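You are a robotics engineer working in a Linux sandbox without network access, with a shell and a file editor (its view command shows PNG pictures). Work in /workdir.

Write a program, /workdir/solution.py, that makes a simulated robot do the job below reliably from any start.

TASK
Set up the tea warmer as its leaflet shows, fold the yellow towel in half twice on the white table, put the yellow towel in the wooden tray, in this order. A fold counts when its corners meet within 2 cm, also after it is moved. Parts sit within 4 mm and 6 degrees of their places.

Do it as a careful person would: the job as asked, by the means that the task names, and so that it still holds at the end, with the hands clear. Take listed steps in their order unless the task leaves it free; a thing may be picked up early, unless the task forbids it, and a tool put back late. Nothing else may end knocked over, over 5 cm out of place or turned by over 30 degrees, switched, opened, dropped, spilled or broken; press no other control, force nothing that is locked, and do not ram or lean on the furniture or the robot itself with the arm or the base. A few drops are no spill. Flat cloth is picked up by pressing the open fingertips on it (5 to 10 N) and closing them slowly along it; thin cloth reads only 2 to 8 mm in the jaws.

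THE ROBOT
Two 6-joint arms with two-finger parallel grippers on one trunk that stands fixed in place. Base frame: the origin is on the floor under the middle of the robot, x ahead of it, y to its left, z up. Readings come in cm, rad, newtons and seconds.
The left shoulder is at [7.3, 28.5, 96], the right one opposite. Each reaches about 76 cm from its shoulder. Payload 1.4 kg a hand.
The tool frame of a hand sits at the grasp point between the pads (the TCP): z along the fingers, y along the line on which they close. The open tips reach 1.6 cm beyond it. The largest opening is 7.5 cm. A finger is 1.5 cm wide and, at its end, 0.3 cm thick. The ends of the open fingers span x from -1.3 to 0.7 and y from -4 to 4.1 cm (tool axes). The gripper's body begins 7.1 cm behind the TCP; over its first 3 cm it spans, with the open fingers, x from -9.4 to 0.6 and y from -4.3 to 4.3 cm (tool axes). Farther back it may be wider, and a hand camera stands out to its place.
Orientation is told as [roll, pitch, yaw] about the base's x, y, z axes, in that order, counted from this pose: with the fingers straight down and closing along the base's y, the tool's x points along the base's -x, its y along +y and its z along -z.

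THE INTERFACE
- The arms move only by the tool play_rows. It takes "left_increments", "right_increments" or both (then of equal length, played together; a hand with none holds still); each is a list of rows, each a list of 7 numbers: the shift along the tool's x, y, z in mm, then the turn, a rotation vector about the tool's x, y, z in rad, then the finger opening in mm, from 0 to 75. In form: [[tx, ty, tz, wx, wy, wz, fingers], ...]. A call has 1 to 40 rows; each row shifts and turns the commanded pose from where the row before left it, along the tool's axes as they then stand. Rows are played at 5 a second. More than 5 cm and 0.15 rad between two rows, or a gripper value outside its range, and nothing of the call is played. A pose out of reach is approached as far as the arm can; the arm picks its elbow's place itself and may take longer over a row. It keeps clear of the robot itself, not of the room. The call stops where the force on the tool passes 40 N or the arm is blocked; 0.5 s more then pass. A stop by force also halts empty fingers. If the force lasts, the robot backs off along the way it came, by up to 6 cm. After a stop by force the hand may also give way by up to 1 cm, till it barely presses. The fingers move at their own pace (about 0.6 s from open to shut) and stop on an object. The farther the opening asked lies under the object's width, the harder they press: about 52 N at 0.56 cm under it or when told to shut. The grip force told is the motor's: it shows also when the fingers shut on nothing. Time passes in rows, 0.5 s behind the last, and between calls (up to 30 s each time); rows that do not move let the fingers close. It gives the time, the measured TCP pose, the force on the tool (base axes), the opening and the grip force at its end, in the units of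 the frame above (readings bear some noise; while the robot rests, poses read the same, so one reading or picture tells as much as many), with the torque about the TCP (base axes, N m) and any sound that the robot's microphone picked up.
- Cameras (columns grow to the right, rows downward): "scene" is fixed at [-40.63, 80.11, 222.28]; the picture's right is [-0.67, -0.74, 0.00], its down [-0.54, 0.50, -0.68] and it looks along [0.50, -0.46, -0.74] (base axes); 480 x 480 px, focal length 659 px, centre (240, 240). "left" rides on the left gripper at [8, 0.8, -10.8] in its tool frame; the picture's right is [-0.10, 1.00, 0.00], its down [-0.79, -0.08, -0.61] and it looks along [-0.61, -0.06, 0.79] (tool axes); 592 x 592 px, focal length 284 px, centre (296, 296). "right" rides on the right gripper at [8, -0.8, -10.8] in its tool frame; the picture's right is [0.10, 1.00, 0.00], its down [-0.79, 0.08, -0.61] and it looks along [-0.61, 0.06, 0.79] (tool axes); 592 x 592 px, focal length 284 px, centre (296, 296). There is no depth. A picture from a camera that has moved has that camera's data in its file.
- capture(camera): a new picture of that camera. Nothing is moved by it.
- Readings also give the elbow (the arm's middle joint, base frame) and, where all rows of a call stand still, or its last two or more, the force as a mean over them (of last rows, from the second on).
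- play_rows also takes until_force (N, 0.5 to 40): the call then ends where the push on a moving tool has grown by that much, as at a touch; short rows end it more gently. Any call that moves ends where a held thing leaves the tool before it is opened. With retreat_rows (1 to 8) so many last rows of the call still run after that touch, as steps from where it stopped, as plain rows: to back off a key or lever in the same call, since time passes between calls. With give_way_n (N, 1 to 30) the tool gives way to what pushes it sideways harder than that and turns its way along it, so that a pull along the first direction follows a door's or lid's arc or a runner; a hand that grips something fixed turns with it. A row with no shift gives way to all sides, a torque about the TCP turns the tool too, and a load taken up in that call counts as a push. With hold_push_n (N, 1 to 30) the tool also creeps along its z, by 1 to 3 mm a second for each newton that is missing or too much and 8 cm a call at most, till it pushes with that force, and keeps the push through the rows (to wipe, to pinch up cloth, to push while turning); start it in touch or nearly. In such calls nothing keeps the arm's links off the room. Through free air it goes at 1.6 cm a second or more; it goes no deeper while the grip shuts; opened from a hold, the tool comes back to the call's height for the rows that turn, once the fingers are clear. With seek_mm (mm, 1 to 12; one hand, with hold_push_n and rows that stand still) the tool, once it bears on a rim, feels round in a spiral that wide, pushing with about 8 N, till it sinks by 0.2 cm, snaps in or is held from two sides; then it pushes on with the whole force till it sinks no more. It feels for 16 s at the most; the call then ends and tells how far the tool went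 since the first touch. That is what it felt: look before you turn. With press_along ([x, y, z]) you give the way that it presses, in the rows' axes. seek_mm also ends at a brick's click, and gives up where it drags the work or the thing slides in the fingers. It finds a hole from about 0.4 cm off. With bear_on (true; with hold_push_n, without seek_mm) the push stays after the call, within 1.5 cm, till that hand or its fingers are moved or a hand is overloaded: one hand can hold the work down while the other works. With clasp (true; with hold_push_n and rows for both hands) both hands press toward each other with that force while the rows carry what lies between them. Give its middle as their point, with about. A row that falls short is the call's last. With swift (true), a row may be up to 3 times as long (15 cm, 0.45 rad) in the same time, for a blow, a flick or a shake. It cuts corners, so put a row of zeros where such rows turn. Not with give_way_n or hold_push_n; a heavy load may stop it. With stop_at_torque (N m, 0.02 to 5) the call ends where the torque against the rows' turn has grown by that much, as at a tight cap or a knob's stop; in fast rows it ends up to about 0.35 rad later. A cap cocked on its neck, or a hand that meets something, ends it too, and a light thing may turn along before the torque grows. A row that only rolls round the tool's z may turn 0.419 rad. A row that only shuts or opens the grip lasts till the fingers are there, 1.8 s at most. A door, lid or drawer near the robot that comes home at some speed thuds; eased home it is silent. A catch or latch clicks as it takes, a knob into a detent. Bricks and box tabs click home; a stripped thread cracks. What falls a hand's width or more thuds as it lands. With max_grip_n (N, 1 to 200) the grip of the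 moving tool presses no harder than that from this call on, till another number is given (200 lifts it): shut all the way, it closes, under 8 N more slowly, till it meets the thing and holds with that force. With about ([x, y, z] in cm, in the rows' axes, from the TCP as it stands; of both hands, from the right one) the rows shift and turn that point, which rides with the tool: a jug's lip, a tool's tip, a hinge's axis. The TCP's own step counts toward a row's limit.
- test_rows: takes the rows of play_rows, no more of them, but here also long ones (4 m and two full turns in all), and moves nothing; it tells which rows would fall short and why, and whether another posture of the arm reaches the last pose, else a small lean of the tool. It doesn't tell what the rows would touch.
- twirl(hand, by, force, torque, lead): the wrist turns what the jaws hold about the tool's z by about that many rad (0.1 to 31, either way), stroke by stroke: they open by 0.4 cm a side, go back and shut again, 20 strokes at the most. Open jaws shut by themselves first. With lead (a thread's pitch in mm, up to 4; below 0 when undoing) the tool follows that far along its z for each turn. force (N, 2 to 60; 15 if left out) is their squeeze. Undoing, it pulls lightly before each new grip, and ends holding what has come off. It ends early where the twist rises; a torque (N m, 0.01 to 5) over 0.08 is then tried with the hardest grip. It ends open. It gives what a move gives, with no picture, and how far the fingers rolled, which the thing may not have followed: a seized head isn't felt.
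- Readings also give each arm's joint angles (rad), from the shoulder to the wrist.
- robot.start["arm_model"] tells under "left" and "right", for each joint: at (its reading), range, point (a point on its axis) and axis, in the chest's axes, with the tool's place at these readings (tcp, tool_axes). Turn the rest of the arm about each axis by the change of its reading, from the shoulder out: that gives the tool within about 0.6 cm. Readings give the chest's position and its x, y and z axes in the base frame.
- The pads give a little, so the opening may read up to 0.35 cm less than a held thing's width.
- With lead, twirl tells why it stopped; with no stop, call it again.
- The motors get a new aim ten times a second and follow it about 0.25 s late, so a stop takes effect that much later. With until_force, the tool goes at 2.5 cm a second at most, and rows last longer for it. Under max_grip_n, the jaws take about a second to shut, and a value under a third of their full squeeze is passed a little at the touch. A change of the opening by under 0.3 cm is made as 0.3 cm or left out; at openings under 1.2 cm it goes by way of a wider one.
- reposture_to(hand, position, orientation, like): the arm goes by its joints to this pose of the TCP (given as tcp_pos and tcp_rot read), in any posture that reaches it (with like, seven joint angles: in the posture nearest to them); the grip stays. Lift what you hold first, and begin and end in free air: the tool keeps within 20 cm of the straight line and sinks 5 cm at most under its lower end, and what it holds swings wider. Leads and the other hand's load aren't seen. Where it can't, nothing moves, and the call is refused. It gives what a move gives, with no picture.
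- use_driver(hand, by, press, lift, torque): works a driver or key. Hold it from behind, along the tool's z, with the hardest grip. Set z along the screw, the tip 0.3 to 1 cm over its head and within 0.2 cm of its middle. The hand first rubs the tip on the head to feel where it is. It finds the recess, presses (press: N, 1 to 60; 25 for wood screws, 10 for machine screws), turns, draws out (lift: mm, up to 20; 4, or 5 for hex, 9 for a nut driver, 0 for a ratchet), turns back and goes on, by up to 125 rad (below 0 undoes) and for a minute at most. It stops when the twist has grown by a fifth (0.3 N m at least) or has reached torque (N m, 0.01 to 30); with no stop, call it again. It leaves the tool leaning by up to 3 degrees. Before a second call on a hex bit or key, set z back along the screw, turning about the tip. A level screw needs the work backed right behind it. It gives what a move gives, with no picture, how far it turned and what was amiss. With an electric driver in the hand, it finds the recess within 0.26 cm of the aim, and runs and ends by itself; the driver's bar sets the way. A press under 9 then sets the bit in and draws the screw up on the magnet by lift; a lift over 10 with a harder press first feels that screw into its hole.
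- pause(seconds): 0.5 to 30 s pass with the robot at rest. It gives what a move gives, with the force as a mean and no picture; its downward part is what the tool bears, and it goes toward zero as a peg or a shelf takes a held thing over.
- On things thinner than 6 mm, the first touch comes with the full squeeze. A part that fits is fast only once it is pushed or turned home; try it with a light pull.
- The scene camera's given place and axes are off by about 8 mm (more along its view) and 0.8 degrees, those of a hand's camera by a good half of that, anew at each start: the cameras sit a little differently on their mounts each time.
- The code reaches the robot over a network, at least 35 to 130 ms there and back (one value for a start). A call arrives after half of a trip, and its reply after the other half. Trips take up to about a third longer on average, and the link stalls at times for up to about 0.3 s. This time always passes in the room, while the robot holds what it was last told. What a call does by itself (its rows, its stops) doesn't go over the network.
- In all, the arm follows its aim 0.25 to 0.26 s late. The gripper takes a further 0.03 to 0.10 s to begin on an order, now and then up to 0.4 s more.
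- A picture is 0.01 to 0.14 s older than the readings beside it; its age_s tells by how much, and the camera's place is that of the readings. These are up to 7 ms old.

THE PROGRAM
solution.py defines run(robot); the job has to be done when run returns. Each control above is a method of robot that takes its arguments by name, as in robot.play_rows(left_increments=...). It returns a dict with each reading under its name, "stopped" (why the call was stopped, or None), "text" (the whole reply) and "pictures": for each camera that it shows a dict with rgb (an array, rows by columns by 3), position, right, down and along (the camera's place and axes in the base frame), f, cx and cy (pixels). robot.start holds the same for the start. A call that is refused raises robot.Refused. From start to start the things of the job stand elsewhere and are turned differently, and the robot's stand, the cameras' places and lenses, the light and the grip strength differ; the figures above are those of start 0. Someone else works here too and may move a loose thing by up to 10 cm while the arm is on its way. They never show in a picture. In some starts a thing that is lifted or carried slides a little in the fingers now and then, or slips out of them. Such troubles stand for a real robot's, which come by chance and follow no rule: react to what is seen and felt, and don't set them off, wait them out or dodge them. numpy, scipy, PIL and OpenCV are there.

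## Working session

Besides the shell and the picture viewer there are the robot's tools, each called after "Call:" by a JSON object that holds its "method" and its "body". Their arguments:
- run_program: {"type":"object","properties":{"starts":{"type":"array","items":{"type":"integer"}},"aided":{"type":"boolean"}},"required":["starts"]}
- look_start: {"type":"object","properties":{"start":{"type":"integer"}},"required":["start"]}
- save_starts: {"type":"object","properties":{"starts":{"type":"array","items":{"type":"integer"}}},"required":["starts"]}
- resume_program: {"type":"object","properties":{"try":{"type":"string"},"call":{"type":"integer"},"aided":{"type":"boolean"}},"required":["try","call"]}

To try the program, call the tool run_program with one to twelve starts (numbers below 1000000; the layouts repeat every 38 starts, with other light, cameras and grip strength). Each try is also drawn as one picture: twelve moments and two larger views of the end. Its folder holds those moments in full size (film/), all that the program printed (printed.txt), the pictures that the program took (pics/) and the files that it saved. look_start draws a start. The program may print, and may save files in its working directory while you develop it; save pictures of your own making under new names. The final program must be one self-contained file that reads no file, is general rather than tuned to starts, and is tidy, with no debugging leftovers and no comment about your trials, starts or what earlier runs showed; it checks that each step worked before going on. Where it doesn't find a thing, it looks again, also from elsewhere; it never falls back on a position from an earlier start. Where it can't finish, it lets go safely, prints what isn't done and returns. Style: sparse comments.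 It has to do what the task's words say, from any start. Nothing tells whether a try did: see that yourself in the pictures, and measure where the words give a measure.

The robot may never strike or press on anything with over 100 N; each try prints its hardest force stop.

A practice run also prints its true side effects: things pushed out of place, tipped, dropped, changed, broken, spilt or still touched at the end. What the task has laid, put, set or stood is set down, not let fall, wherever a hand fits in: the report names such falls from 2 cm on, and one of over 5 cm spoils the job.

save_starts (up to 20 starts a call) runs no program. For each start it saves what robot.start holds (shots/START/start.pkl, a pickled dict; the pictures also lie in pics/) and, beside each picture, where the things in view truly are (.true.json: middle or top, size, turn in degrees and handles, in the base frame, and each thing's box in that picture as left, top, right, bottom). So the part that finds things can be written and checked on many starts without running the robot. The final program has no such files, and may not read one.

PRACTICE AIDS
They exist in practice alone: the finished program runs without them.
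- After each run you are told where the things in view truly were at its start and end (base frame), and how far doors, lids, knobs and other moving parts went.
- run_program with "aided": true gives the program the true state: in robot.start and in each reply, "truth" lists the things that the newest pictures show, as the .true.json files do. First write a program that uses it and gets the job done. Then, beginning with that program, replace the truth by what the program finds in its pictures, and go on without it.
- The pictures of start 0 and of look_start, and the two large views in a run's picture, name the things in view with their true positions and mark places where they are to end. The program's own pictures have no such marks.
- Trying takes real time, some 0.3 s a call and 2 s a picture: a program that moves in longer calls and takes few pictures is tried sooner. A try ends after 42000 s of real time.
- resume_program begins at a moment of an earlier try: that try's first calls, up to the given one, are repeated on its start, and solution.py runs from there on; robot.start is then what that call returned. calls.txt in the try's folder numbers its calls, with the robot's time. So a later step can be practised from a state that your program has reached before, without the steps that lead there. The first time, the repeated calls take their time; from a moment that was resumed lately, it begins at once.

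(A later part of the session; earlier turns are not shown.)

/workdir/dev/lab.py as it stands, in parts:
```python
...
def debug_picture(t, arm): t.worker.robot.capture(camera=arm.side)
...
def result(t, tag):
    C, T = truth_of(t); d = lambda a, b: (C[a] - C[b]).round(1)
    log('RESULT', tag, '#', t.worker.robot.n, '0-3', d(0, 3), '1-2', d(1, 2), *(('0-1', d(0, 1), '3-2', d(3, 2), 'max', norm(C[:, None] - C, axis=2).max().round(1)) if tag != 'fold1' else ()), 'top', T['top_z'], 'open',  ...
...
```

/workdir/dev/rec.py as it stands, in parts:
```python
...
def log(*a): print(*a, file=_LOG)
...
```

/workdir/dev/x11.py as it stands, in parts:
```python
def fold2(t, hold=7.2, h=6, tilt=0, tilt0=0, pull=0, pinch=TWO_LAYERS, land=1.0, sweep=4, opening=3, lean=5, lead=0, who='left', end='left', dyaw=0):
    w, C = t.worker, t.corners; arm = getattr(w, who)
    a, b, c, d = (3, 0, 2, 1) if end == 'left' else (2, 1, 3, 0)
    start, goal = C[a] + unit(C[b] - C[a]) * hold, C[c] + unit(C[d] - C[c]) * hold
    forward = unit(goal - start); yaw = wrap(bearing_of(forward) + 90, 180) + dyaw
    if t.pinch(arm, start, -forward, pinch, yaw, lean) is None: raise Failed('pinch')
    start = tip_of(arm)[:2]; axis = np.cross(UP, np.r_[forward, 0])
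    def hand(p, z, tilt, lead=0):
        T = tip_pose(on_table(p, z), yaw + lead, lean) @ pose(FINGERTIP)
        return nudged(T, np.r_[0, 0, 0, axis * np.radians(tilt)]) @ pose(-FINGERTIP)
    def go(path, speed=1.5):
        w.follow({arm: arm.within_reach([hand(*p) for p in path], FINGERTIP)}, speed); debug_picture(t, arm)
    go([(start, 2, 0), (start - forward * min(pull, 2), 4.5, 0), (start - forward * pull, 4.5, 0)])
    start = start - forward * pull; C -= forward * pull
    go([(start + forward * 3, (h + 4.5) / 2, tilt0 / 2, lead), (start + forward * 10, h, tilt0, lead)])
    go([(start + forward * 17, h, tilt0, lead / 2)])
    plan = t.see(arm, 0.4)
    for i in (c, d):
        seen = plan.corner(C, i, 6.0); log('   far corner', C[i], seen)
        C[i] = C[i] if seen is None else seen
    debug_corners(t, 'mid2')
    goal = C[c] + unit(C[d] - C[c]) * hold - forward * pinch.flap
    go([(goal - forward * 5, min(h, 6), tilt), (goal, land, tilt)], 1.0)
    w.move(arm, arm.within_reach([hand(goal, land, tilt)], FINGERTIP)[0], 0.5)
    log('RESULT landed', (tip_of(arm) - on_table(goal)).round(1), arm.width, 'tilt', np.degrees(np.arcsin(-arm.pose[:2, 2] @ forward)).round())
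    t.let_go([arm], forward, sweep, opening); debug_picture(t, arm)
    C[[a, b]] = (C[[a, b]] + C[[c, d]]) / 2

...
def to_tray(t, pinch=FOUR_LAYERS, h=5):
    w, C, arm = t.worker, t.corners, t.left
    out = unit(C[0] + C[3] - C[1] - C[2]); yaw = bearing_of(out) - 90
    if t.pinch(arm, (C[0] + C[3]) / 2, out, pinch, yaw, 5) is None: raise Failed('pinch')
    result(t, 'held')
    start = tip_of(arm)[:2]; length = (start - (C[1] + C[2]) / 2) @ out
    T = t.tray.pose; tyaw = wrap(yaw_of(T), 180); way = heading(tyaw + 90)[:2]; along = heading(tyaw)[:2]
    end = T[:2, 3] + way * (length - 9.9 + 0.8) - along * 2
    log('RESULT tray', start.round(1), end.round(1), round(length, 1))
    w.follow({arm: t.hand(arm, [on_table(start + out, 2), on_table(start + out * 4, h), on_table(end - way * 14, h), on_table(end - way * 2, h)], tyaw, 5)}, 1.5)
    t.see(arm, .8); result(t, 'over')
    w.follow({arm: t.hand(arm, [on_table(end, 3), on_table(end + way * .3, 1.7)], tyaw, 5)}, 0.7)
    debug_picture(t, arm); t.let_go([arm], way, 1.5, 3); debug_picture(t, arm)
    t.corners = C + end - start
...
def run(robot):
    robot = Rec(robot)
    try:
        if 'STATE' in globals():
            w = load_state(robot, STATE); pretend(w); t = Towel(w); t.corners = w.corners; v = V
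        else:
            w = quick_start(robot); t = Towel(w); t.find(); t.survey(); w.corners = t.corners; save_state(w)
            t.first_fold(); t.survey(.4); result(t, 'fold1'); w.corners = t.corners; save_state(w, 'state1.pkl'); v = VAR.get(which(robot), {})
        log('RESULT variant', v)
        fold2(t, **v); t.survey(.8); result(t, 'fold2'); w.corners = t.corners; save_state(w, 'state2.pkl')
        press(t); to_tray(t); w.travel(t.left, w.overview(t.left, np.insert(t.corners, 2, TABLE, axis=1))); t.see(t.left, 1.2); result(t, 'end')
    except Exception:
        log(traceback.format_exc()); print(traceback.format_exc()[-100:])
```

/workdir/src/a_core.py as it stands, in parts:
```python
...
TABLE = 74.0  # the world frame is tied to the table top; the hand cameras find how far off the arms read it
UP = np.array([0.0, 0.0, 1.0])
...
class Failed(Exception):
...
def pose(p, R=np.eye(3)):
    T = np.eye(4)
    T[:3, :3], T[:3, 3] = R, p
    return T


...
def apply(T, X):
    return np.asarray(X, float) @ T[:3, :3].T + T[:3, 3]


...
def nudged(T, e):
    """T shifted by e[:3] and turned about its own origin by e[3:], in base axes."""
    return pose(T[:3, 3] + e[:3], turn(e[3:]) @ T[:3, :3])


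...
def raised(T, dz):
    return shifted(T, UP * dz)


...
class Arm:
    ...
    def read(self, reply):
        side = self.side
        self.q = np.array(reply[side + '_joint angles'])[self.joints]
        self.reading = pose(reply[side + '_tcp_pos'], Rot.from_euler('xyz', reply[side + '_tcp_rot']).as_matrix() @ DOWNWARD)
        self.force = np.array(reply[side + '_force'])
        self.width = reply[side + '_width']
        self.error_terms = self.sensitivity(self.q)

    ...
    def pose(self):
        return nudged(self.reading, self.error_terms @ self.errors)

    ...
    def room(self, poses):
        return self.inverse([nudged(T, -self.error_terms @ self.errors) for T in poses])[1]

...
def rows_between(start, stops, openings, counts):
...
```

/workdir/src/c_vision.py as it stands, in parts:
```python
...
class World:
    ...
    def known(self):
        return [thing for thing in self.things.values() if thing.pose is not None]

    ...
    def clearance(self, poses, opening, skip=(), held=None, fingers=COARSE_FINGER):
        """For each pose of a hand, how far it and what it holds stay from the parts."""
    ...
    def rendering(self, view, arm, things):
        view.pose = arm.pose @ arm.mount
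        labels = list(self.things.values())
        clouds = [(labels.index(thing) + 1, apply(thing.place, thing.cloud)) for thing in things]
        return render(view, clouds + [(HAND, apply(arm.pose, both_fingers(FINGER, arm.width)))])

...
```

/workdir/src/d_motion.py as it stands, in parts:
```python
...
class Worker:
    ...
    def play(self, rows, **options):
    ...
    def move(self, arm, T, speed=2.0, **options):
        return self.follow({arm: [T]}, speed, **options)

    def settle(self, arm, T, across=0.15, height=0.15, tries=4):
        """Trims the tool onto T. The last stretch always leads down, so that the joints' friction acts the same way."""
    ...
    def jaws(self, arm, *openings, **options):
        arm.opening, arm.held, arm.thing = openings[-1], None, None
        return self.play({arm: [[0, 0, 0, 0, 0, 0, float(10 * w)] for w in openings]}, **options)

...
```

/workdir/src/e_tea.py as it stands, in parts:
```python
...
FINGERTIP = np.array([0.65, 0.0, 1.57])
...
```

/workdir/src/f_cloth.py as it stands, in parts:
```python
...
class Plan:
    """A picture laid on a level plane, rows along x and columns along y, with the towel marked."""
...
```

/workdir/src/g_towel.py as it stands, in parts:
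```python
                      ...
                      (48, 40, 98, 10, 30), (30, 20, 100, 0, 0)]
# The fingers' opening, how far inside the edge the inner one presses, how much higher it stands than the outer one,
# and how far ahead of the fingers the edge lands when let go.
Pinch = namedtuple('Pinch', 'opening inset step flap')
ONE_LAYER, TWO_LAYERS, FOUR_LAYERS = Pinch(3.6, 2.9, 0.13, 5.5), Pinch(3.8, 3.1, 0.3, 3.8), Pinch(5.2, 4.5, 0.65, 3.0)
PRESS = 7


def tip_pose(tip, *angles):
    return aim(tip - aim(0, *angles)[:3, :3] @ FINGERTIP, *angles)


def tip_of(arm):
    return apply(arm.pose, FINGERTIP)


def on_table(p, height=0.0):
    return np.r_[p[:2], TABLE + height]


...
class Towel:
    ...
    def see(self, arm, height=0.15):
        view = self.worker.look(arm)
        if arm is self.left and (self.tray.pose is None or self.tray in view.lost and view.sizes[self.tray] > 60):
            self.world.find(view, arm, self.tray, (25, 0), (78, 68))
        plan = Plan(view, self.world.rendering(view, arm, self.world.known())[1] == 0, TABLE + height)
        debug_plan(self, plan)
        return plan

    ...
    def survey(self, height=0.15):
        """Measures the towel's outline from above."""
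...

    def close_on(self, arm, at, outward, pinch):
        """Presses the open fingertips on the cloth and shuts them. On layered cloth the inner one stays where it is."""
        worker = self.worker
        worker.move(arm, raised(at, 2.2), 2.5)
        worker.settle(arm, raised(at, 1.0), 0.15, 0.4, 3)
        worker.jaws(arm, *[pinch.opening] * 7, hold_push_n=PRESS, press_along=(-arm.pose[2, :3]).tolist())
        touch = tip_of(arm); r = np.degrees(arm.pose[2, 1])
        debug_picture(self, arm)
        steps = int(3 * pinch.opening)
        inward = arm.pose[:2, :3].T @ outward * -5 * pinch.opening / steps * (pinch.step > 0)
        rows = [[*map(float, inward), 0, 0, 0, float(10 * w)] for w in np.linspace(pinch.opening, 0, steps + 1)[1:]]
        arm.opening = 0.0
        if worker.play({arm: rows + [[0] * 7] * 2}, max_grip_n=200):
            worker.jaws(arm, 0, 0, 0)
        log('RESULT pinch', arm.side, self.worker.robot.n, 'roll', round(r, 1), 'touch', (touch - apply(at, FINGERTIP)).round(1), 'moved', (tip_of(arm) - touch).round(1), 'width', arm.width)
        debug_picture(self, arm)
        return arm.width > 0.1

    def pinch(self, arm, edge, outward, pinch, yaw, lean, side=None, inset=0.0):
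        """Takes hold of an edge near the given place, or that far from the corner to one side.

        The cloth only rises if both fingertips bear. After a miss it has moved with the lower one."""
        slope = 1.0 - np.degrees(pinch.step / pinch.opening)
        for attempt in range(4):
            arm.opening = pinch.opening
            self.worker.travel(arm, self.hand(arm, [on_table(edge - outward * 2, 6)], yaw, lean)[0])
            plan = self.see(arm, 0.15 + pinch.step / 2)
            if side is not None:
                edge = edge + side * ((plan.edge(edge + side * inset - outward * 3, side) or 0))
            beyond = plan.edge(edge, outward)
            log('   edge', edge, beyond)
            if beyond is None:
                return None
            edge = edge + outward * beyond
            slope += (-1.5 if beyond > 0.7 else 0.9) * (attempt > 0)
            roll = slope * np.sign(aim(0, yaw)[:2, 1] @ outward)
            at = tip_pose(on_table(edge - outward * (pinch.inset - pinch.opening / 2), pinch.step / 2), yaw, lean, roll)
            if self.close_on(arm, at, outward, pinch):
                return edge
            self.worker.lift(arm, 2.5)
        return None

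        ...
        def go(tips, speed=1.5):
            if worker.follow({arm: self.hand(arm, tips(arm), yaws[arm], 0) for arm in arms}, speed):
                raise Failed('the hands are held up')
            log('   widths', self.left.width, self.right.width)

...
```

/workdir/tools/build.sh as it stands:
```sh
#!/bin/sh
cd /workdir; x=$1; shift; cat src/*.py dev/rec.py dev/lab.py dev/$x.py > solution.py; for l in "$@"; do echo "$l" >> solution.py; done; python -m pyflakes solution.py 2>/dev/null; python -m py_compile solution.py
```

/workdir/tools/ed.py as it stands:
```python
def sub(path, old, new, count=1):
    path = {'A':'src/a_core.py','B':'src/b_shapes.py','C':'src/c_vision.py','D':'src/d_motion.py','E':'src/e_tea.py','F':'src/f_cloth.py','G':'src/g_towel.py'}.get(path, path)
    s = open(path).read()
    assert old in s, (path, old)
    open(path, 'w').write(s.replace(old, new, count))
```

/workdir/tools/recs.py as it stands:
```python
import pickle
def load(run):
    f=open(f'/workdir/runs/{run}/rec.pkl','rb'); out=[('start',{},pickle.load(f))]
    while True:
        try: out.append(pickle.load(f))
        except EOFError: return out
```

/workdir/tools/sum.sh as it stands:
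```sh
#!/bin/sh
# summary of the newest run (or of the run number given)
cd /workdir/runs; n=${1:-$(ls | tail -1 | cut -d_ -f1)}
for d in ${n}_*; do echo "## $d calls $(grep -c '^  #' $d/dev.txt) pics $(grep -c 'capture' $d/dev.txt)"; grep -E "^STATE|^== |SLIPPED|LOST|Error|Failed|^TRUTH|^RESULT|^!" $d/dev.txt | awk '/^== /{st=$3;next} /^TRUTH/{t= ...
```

View /workdir/view/m.png

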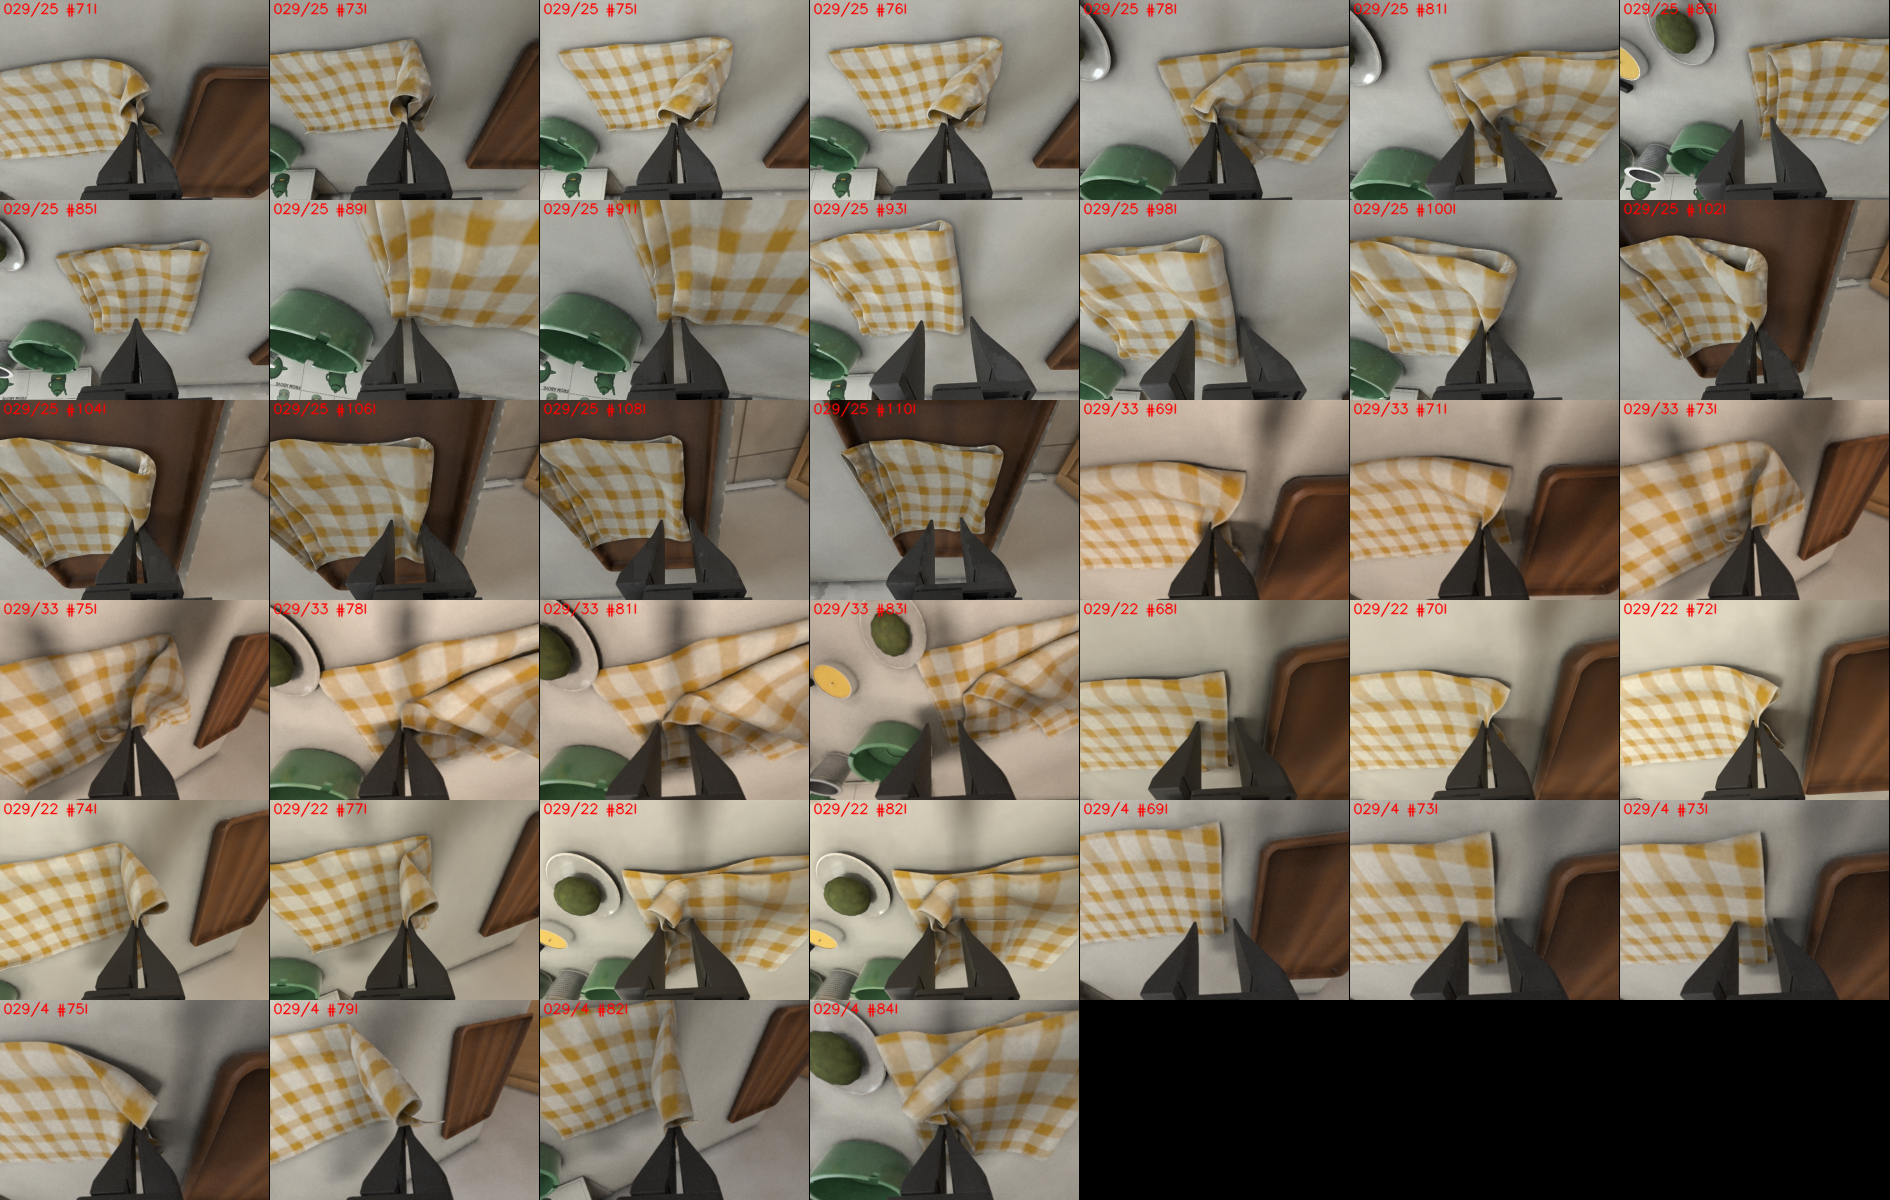

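```bash
cd /workdir && python - <<'E'
exec(open('tools/ed.py').read())
s=open('src/g_towel.py').read()
a=s.index('    def close_on('); b=s.index('    def pinch(')
s=s[:a]+'''    def close_on(self, arm, at, outward, pinch):
        """Presses the open fingertips on the edge and shuts them. The inner one pins the cloth, and the hand rolls
        about it so that the outer one stays on the table."""
        worker = self.worker
        worker.move(arm, raised(at, 2.2), 2.5)
        worker.settle(arm, raised(at, 1.0), 0.15, 0.4, 3)
        press = dict(hold_push_n=PRESS, press_along=(-arm.pose[2, :3]).tolist())
        worker.jaws(arm, *[pinch.opening] * 7, **press)
        touch = tip_of(arm); r = np.degrees(arm.pose[2, 1])
        debug_picture(self, arm)
        inward, axis = np.array([0, -np.sign(arm.pose[:2, 1] @ outward) / 2, 0]), np.cross(UP, np.r_[outward, 0])
        pinned = arm.pose @ pose(FINGERTIP + inward * pinch.opening)
        shares = np.linspace(0, 1, int(3 * pinch.opening) + 1)[1:]
        openings = pinch.opening * (1 - shares)
        poses = [nudged(pinned, np.r_[UP * -SINK * s, axis * np.radians(pinch.roll) * s ** 1.5]) @ pose(-FINGERTIP - inward * w)
                 for s, w in zip(shares, openings)]
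        rows = rows_between(arm.pose, poses, openings, [1] * len(poses))
        arm.opening = 0.0
        if worker.play({arm: [[0] * 6 + [10 * pinch.opening]] * 3 * HELD + rows + [[0] * 7] * 2}, max_grip_n=200, **(press if HELD else {})):
            worker.jaws(arm, 0, 0, 0)
        log('RESULT pinch', arm.side, self.worker.robot.n, 'roll', round(r, 1), round(np.degrees(arm.pose[2, 1]), 1), 'touch', (touch - apply(at, FINGERTIP)).round(1), 'moved', (tip_of(arm) - touch).round(1), 'width', arm.width)
        debug_picture(self, arm)
        return arm.width > pinch.width

'''+s[b:]
a=s.index("# The fingers' opening"); b=s.index("def tip_pose")
s=s[:a]+'''# The fingers' opening, how far inside the edge the inner one presses, how much higher it stands than the outer one,
# how far the hand rolls while they shut, the least width of a good hold, and how far ahead the edge lands when let go.
Pinch = namedtuple('Pinch', 'opening inset step roll width flap')
ONE_LAYER = Pinch(3.6, 2.9, 0.13, 0, 0.1, 5.5)
TWO_LAYERS = Pinch(3.8, 3.1, 0.3, 17, 0.1, 3.8)
FOUR_LAYERS = Pinch(5.2, 4.5, 0.65, 10, 0.2, 3.0)
PRESS = 7
SINK, HELD = 0.0, False


'''+s[b:]
s=s.replace("""            if self.close_on(arm, at, outward, pinch):
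                return edge
""","""            if self.close_on(arm, at, outward, pinch):
                return edge
            self.worker.jaws(arm, pinch.opening / 2, pinch.opening)
""")
open('src/g_towel.py','w').write(s)
s=open('dev/x11.py').read()
s=s.replace("hold=7.2, h=6, tilt=0, tilt0=0, pull=0,","hold=7.4, h=9, tilt=0, tilt0=0, pull=None, sink=0, held=False,")
s=s.replace("    if t.pinch(arm, start, -forward, pinch, yaw, lean) is None: raise Failed('pinch')\n","""    global SINK, HELD; SINK, HELD = sink, held; options = []
    for p in np.arange(0, 17, 2.):
        for l in range(0, 31, 5):
            path = [tip_pose(on_table(goal - forward * (p + k), z), yaw, l) for k, z in ((pinch.flap + 5, 6), (pinch.flap, 1), (0, 2), (0, 6))]
            trouble = (arm.room(path) < 0.04).sum() + (w.world.clearance(path, 3.0) < 1.2).sum()
            options.append((20 * trouble + p / 2 + abs(l - 5) / 2.5, p, l))
    _, pull, lean = min(options); log('RESULT plan2', np.round(min(options), 1))
    if t.pinch(arm, start, -forward, pinch, yaw, lean) is None: raise Failed('pinch')
    result(t, 'pinched'); SINK, HELD = 0, False
""")
s=s.replace("    go([(start, 2, 0), (start - forward * min(pull, 2), 4.5, 0), (start - forward * pull, 4.5, 0)])","    go([(start, 2, -10), (start - forward * min(pull, 2), 5, 0), (start - forward * pull, 5, 0)]); result(t, 'lifted')")
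s=s.replace("press(t); to_tray(t)","to_tray(t)").replace("length - 9.9 + 0.8","length - 9.9 + 2.5")
import re
s=re.sub(r"VAR = .*","VAR = {1: dict(sink=.25), 9: dict(held=True), 2: dict(sink=.25, tilt0=20), 18: dict(held=True, tilt0=20)}",s)
s=s.replace("fold2(t, **v); t.survey(.8); result(t, 'fold2');","fold2(t, **v); result(t, 'fold2'); t.survey(.8);")
open('dev/x11.py','w').write(s)
E
tools/build.sh x11; grep -n "None\|edge " runs/029_start4/dev.txt | tail -5; python tools/pm.py 4 400 0,0,592,440 029_start4:-1,-2,p97,p95
```

```text
72:   edge [35.92 29.05] -0.05000000000002451
84:   edge [36.78 -1.51] 0.5499999999999734
154:   edge [46.62 29.93] -0.7100000000000223
171:   far corner [38.37 -6.6 ] None
```

View /workdir/view/m.png

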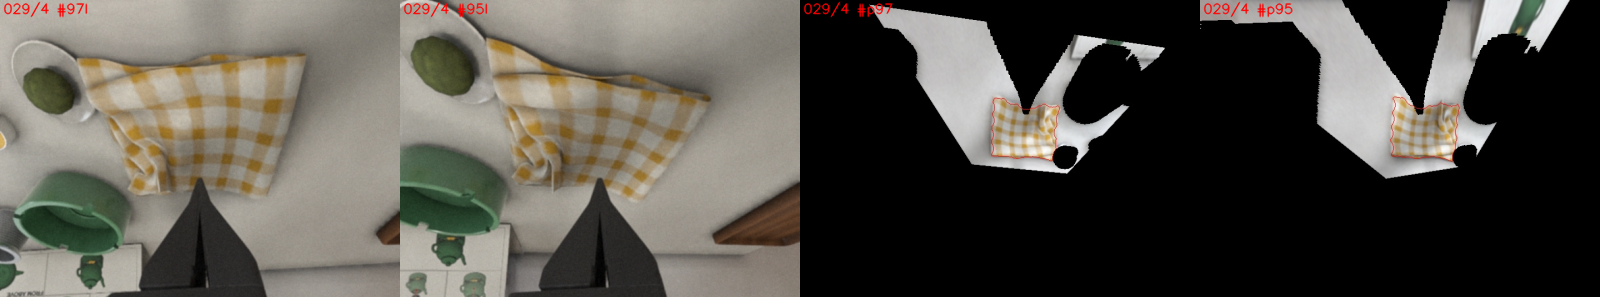

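```bash
cd /workdir && python - <<'E'
exec(open('tools/ed.py').read())
sub('G',"plan = Plan(view, self.world.rendering(view, arm, self.world.known())[1] == 0, TABLE + height)","hiding = [thing for thing in self.world.known() if thing.colour != 'white']\n        plan = Plan(view, self.world.rendering(view, arm, hiding)[1] == 0, TABLE + height)")
E
tools/build.sh x11
```

```text
(no output)
```

Call:
{"method": "run_program", "body": {"starts": [1,9,2,18], "aided": true}}

```text
start 1: the program ran to its end; ended at 166 s after 103 calls; force stops 0; side effects: none; picture: runs/030_start1/film.png
truly, at the start (base frame, cm): green tea warmer middle [49.0, -24.5, 76.5], turned -45.0 degrees; tealight middle [37.5, -28.0, 74.8], turned -90.0 degrees; cross grate middle [33.6, -41.2, 74.6], turned -54.0 degrees; green teapot middle [48.4, -49.0, 78.4], turned -174.0 degrees; ginger piece middle [37.0, -22.2, 74.8], turned -85.0 degrees; steel infuser middle [52.2, -36.5, 77.0], turned -101.0 degrees; blooming tea ball middle [30.6, -19.1, 76.0], turned -87.0 degrees; green teapot lid middle [31.6, -55.9, 75.9], turned -101.0 degrees; yellow towel middle [46.5, 2.9, 74.1], its own corners [[30.4, 21.2, 74.2], [31.6, -15.0, 74.3], [61.7, -14.9, 74.1], [60.5, 21.4, 74.1]], 100% lying open; white table top [51.5, -8.0, 74.0], turned -90.0 degrees; towel tray top [45.1, 33.1, 74.5], turned 3.0 degrees; little dish middle [30.6, -19.1, 74.6], turned -87.0 degrees; wooden tray middle [45.1, 33.1, 75.2], turned 3.0 degrees
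truly, at the end (base frame, cm): green tea warmer middle [49.0, -24.5, 76.5], turned -45.0 degrees; tealight middle [37.5, -28.0, 74.8], turned -90.0 degrees; cross grate middle [33.6, -41.2, 74.6], turned -54.0 degrees; green teapot middle [48.4, -49.0, 78.4], turned -174.0 degrees; ginger piece middle [37.0, -22.2, 74.8], turned -85.0 degrees; steel infuser middle [52.2, -36.5, 77.0], turned -101.0 degrees; blooming tea ball middle [30.6, -19.1, 76.0], turned -87.0 degrees; green teapot lid middle [31.6, -55.9, 75.9], turned -101.0 degrees; yellow towel middle [43.1, 33.8, 75.1], its own corners [[48.8, 24.5, 75.1], [51.2, 25.8, 75.7], [51.3, 24.1, 74.7], [49.2, 28.8, 76.6]], 28% lying open; white table top [51.5, -8.0, 74.0], turned -90.0 degrees; towel tray top [45.3, 33.6, 74.5], turned 3.0 degrees; wooden tray middle [45.3, 33.6, 75.2], turned 3.0 degrees; little dish middle [30.6, -19.1, 74.6], turned -87.0 degrees; lower tree half middle [40.5, -76.1, 78.7], turned -90.0 degrees

start 9: the program ran to its end; ended at 151 s after 91 calls; force stops 0; side effects: none; picture: runs/030_start9/film.png
truly, at the start (base frame, cm): green tea warmer middle [49.0, -29.5, 76.5], turned -45.0 degrees; tealight middle [36.0, -32.2, 74.8], turned -97.0 degrees; cross grate middle [34.1, -46.3, 74.6], turned -30.0 degrees; green teapot middle [46.8, -52.1, 78.4], turned -175.0 degrees; ginger piece middle [30.3, -34.1, 74.8], turned -99.0 degrees; steel infuser middle [48.4, -40.7, 77.0], turned -88.0 degrees; blooming tea ball middle [33.8, -24.3, 76.0], turned -101.0 degrees; green teapot lid middle [34.3, -64.6, 75.9], turned -113.0 degrees; yellow towel middle [46.5, -2.1, 74.1], its own corners [[30.4, 16.2, 74.2], [31.6, -20.0, 74.3], [61.7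, -19.9, 74.1], [60.5, 16.4, 74.1]], 100% lying open; white table top [51.5, -13.0, 74.0], turned -90.0 degrees; towel tray top [47.6, 27.6, 74.5], turned 0.0 degrees; little dish middle [33.8, -24.3, 74.6], turned -101.0 degrees; wooden tray middle [47.6, 27.6, 75.2], turned 0.0 degrees; teapot leaflet middle [68.9, -43.0, 85.4], turned -90.0 degrees
truly, at the end (base frame, cm): green tea warmer middle [49.0, -29.5, 76.5], turned -45.0 degrees; tealight middle [36.0, -32.2, 74.8], turned -97.0 degrees; cross grate middle [34.1, -46.3, 74.6], turned -30.0 degrees; green teapot middle [46.8, -52.1, 78.4], turned -175.0 degrees; ginger piece middle [30.3, -34.1, 74.8], turned -99.0 degrees; steel infuser middle [48.4, -40.7, 77.0], turned -88.0 degrees; blooming tea ball middle [33.8, -24.3, 76.0], turned -101.0 degrees; green teapot lid middle [34.3, -64.6, 75.9], turned -113.0 degrees; yellow towel middle [37.9, 1.9, 74.9], its own corners [[36.6, -6.0, 74.4], [42.1, -7.9, 75.8], [42.3, -11.0, 74.1], [38.6, 13.4, 76.3]], 32% lying open; white table top [51.5, -13.0, 74.0], turned -90.0 degrees; little dish middle [33.8, -24.3, 74.6], turned -101.0 degrees; wooden tray middle [47.7, 28.1, 75.2], turned -2.0 degrees
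survey
    raise Failed('cannot see the whole towel')
<run_path>.Failed: cannot see the whole towel

start 2: the program ran to its end; ended at 164 s after 95 calls; force stops 0; side effects: honey towel is still touched; picture: runs/030_start2/film.png
truly, at the start (base frame, cm): green tea warmer middle [54.0, -24.5, 76.5], turned -45.0 degrees; tealight middle [42.3, -26.7, 74.8], turned -85.0 degrees; cross grate middle [37.0, -39.5, 74.6], turned -41.0 degrees; green teapot middle [51.7, -51.4, 78.4], turned -172.0 degrees; ginger piece middle [34.2, -28.8, 74.8], turned -87.0 degrees; steel infuser middle [51.6, -36.6, 77.0], turned -94.0 degrees; blooming tea ball middle [39.9, -19.5, 76.0], turned -99.0 degrees; green teapot lid middle [35.8, -56.7, 75.9], turned -76.0 degrees; yellow towel middle [51.5, 2.9, 74.1], its own corners [[35.4, 21.2, 74.2], [36.6, -15.0, 74.3], [66.7, -14.9, 74.1], [65.5, 21.4, 74.1]], 100% lying open; white table top [56.5, -8.0, 74.0], turned -90.0 degrees; towel tray top [52.9, 33.0, 74.5], turned -1.0 degrees; little dish middle [39.9, -19.5, 74.6], turned -99.0 degrees; gingerbread roof middle [31.5, -80.5, 75.2], turned 0.0 degrees; lower tree half middle [45.5, -76.1, 78.7], turned -90.0 degrees; gingerbread fence middle [40.5, -80.5, 76.9], turned -90.0 degrees; wooden tray middle [52.9, 33.0, 75.2], turned -1.0 degrees
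truly, at the end (base frame, cm): green tea warmer middle [54.0, -24.5, 76.5], turned -45.0 degrees; tealight middle [42.3, -26.7, 74.8], turned -85.0 degrees; cross grate middle [37.0, -39.5, 74.6], turned -41.0 degrees; green teapot middle [51.7, -51.4, 78.4], turned -172.0 degrees; ginger piece middle [34.2, -28.8, 74.8], turned -87.0 degrees; steel infuser middle [51.6, -36.6, 77.0], turned -94.0 degrees; blooming tea ball middle [39.9, -19.5, 76.0], turned -99.0 degrees; green teapot lid middle [35.8, -56.7, 75.9], turned -76.0 degrees; yellow towel middle [43.5, 6.7, 74.7], its own corners [[46.8, -3.2, 74.8], [49.1, -2.6, 75.9], [49.4, -3.9, 74.1], [47.3, 0.7, 75.9]], 26% lying open; white table top [56.5, -8.0, 74.0], turned -90.0 degrees; towel tray top [54.7, 39.9, 74.5], turned -14.0 degrees; wooden tray middle [54.7, 39.9, 75.2], turned -14.0 degrees; little dish middle [39.9, -19.5, 74.6], turned -99.0 degrees
[0, 0]))
                                 ~^^^^^^
TypeError: 'NoneType' object is not subscriptable

start 18: the program ran to its end; ended at 163 s after 105 calls; force stops 0; side effects: none; picture: runs/030_start18/film.png
truly, at the start (base frame, cm): green tea warmer middle [54.0, -29.5, 76.5], turned -45.0 degrees; tealight middle [38.1, -34.3, 74.8], turned -101.0 degrees; cross grate middle [38.2, -42.5, 74.6], turned -43.0 degrees; green teapot middle [53.9, -52.0, 78.4], turned 180.0 degrees; ginger piece middle [39.4, -62.1, 74.8], turned -1.0 degrees; steel infuser middle [52.6, -41.0, 77.0], turned -89.0 degrees; blooming tea ball middle [37.0, -25.7, 76.0], turned -99.0 degrees; green teapot lid middle [48.6, -63.3, 75.9], turned 177.0 degrees; yellow towel middle [51.5, -2.1, 74.1], its own corners [[35.4, 16.2,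 74.2], [36.6, -20.0, 74.3], [66.7, -19.9, 74.1], [65.5, 16.4, 74.1]], 100% lying open; white table top [56.5, -13.0, 74.0], turned -90.0 degrees; towel tray top [53.9, 28.2, 74.5], turned 1.0 degrees; little dish middle [37.0, -25.7, 74.6], turned -99.0 degrees; gingerbread roof middle [31.5, -85.5, 75.2], turned 0.0 degrees; lower tree half middle [45.5, -81.1, 78.7], turned -90.0 degrees; wooden tray middle [53.9, 28.2, 75.2], turned 1.0 degrees; gingerbread fence middle [40.5, -85.5, 76.9], turned -90.0 degrees
truly, at the end (base frame, cm): green tea warmer middle [54.0, -29.5, 76.5], turned -45.0 degrees; tealight middle [38.1, -34.3, 74.8], turned -101.0 degrees; cross grate middle [38.2, -42.5, 74.6], turned -43.0 degrees; green teapot middle [53.9, -52.0, 78.4], turned 180.0 degrees; ginger piece middle [39.4, -62.1, 74.8], turned -1.0 degrees; steel infuser middle [52.6, -41.0, 77.0], turned -89.0 degrees; blooming tea ball middle [37.0, -25.7, 76.0], turned -99.0 degrees; green teapot lid middle [48.6, -63.3, 75.9], turned 177.0 degrees; yellow towel middle [52.5, 31.6, 75.3], its own corners [[52.9, 24.5, 74.8], [59.3, 21.6, 74.7], [58.3, 19.6, 74.6], [55.3, 38.8, 78.3]], 27% lying open; white table top [56.5, -13.0, 74.0], turned -90.0 degrees; towel tray top [53.9, 29.4, 74.5], turned 0.0 degrees; wooden tray middle [53.9, 29.4, 75.2], turned 0.0 degrees; little dish middle [37.0, -25.7, 74.6], turned -99.0 degrees
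```

```bash
cd /workdir && tools/sum.sh | grep -vE "STATE|pinch (left 3|right)|landed.*\] \[|RESULT (over|held|tray|plan )" | cut -c3-150; python tools/pm.py 8 236 0,0,592,440 030_start1:67,69,71,73,75,78,81,85 030_start9:67,69,71,73,75,78,81,85 030_start2:67,69,71,73,75,78,81,85  030_start18:67,69,71,73,75,78,81,85; grep -E "^  #(6[4-9]|7[0-2]) " runs/030_start2/dev.txt | cut -c1-170
```

```text
 030_start1 calls 108 pics 49
RESULT fold1 # 61 0-3 [ 1.6 -0.7  1. ] 1-2 [-1.1  0.3  1.6] top 75.8 open 0.52
RESULT variant {'sink': 0.25}
RESULT plan2 [4. 8. 5.]
RESULT pinch left 68 roll -3.5 -21.1 touch [ 0.1  0.  -0.3] moved [ 1.  -2.1  0.2] width 0.25
RESULT pinched # 69 0-3 [0.1 1.5 0.3] 1-2 [-0.7  1.2  1.6] 0-1 [-0.6 32.4 -1.3] 3-2 [-1.4 32.1  0. ] max 33.6 top 77.2 open 0.46
RESULT lifted # 71 0-3 [1.4 0.9 0.2] 1-2 [-0.6  1.2  1.6] 0-1 [-0.1 34.3  2.2] 3-2 [-2.1 34.6  3.6] max 35.7 top 79.2 open 0.46
RESULT landed [ 0.1 -0.1  1.1] 0.25 tilt 0.0
RESULT fold2 # 83 0-3 [-0.3 -3.7 -2.3] 1-2 [-0.5  1.2  1.5] 0-1 [-3.2 -2.  -1.4] 3-2 [-3.4  2.9  2.4] max 5.1 top 78.9 open 0.28
RESULT pinch left 92 roll -6.0 -16.7 touch [ 0.1  0.  -0.2] moved [ 0.3 -2.8  0.5] width 0.36
RESULT end # 103 0-3 [-0.4 -4.3 -1.5] 1-2 [-0.1  1.7  1. ] 0-1 [-2.4 -1.3 -0.6] 3-2 [-2.1  4.7  1.9] max 5.5 top 77.9 open 0.28

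 030_start18 calls 110 pics 49
RESULT fold1 # 62 0-3 [-6.5 -1.7  0.4] 1-2 [-0.6  2.   2.3] top 76.4 open 0.49
RESULT variant {'held': True, 'tilt0': 20}
RESULT plan2 [12. 16. 15.]
RESULT pinch left 69 roll -3.6 -21.6 touch [0.1 0.  0. ] moved [ 1.2 -2.6  0. ] width 0.22
RESULT pinched # 70 0-3 [-4.5 -3.1  1.3] 1-2 [-0.6  2.1  2.4] 0-1 [-6.  28.5 -1.1] 3-2 [-2.1 33.7  0. ] max 33.8 top 77.3 open 0.45
RESULT lifted # 72 0-3 [-5.6  6.9  4.5] 1-2 [0.1 2.4 2. ] 0-1 [-4.8 31.6  2.5] 3-2 [ 0.9 27.1  0. ] max 34.6 top 78.8 open 0.44
RESULT landed [0.  0.1 1. ] 0.2 tilt 0.0
RESULT fold2 # 84 0-3 [ -3.5 -15.2  -1.6] 1-2 [0.4 1.  0.2] 0-1 [-6.1  3.1  0. ] 3-2 [-2.2 19.3  1.8] max 19.5 top 77.6 open 0.29
RESULT pinch left 94 roll -6.3 -16.3 touch [ 0.1 -0.  -0.2] moved [-0.1 -2.6  0.3] width 0.34
RESULT end # 105 0-3 [ -2.4 -14.3  -3.5] 1-2 [1.  2.  0.1] 0-1 [-6.4  2.9  0.1] 3-2 [-3.  19.2  3.7] max 19.8 top 78.3 open 0.27

 030_start2 calls 100 pics 44
RESULT fold1 # 63 0-3 [ 1.1 -0.4  1.1] 1-2 [-0.6  0.8  1.9] top 76.0 open 0.51
RESULT variant {'sink': 0.25, 'tilt0': 20}
RESULT plan2 [ 8. 16.  5.]
RESULT pinch left 70 roll -3.5 -20.5 touch [ 0.1 -0.   0. ] moved [ 0.4 -2.  -0. ] width 0.46
RESULT pinched # 71 0-3 [0.1 1.5 1.3] 1-2 [-0.6  1.1  1.8] 0-1 [-1.4 34.6 -0.5] 3-2 [-2.1 34.2  0. ] max 35.8 top 75.9 open 0.48
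RESULT lifted # 73 0-3 [-1.3  1.3  1.8] 1-2 [-0.4  1.3  1.9] 0-1 [-2.8 34.2  3.5] 3-2 [-1.9 34.2  3.6] max 36.1 top 79.5 open 0.49
RESULT landed [-0.  -0.   1.4] 0.22 tilt 0.0
RESULT fold2 # 85 0-3 [-0.1 -3.1 -1. ] 1-2 [-0.5  1.3  1.8] 0-1 [-2.1 -0.9 -1. ] 3-2 [-2.5  3.5  1.8] max 4.7 top 77.6 open 0.27
RESULT pinch left 94 roll -6.0 -16.0 touch [-0.   0.  -0.1] moved [ 0.2 -2.6 -0.1] width 0.3
TypeError: 'NoneType' object is not subscriptable

 030_start9 calls 96 pics 44
RESULT fold1 # 61 0-3 [ 0.8 -1.   1.3] 1-2 [-2.1  0.3  1.6] top 76.3 open 0.52
RESULT variant {'held': True}
RESULT plan2 [ 7. 14.  5.]
RESULT pinch left 68 roll -3.6 -20.9 touch [-0.1 -0.   0.1] moved [ 0.6 -2.1 -0.1] width 0.18
RESULT pinched # 69 0-3 [ 1.5 -0.3  0.1] 1-2 [-2.   0.4  1.5] 0-1 [ 2.  31.9 -1.4] 3-2 [-1.5 32.6  0. ] max 32.6 top 77.2 open 0.48
RESULT lifted # 71 0-3 [0.  8.8 2.3] 1-2 [-0.3  3.1  1.6] 0-1 [ 4.  34.3  0.7] 3-2 [ 3.7 28.6  0. ] max 37.7 top 79.3 open 0.47
RESULT landed [ 0. -0.  1.] 0.18 tilt 0.0
RESULT fold2 # 83 0-3 [ -2.  -19.4  -1.9] 1-2 [-0.2  3.1  1.7] 0-1 [-5.5  1.9 -1.4] 3-2 [-3.7 24.4  2.2] max 24.8 top 78.9 open 0.32
    raise Failed('cannot see the whole towel')
<run_path>.Failed: cannot see the whole towel

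  #64 t110 l n10 [45.19 18.02 81.77] [-1. -2.  0.] F [1.7, 0.1, 0.9] w 3.81 0.1    1.8s
  #65 capture {'camera': 'left'} 0.4s
  #66 t112 l n2 [45.06 18.5  78.07] [-5. -2.  0.] F [-1.3, 0.3, 1.9] w 3.81 0.0    0.6s
  #67 t113 l n3 [45.1  18.64 76.83] [-5. -2.  0.] F [-0.3, -0.8, 1.1] w 3.81 0.1    0.7s
  #68 t115 l n7 [45.06 18.6  75.74] [-5. -2. -0.] F [0.1, -0.4, 4.2] w 3.81 0.1 {'hold_push_n': 7}   3.4s
  #69 capture {'camera': 'left'} 0.7s
  #70 t118 l n13 [45.54 17.01 75.77] [-23.  -2.   1.] F [0.0, 0.8, 5.0] w 0.46 12.1 {'max_grip_n': 200}   9.7s
  #71 capture {'camera': 'left'} 0.7s
  #72 t122 l n16 [44.42 31.28 79.24] [-3. -0. -0.] F [1.0, 0.2, 0.0] w 0.22 59.9    12.7s
```

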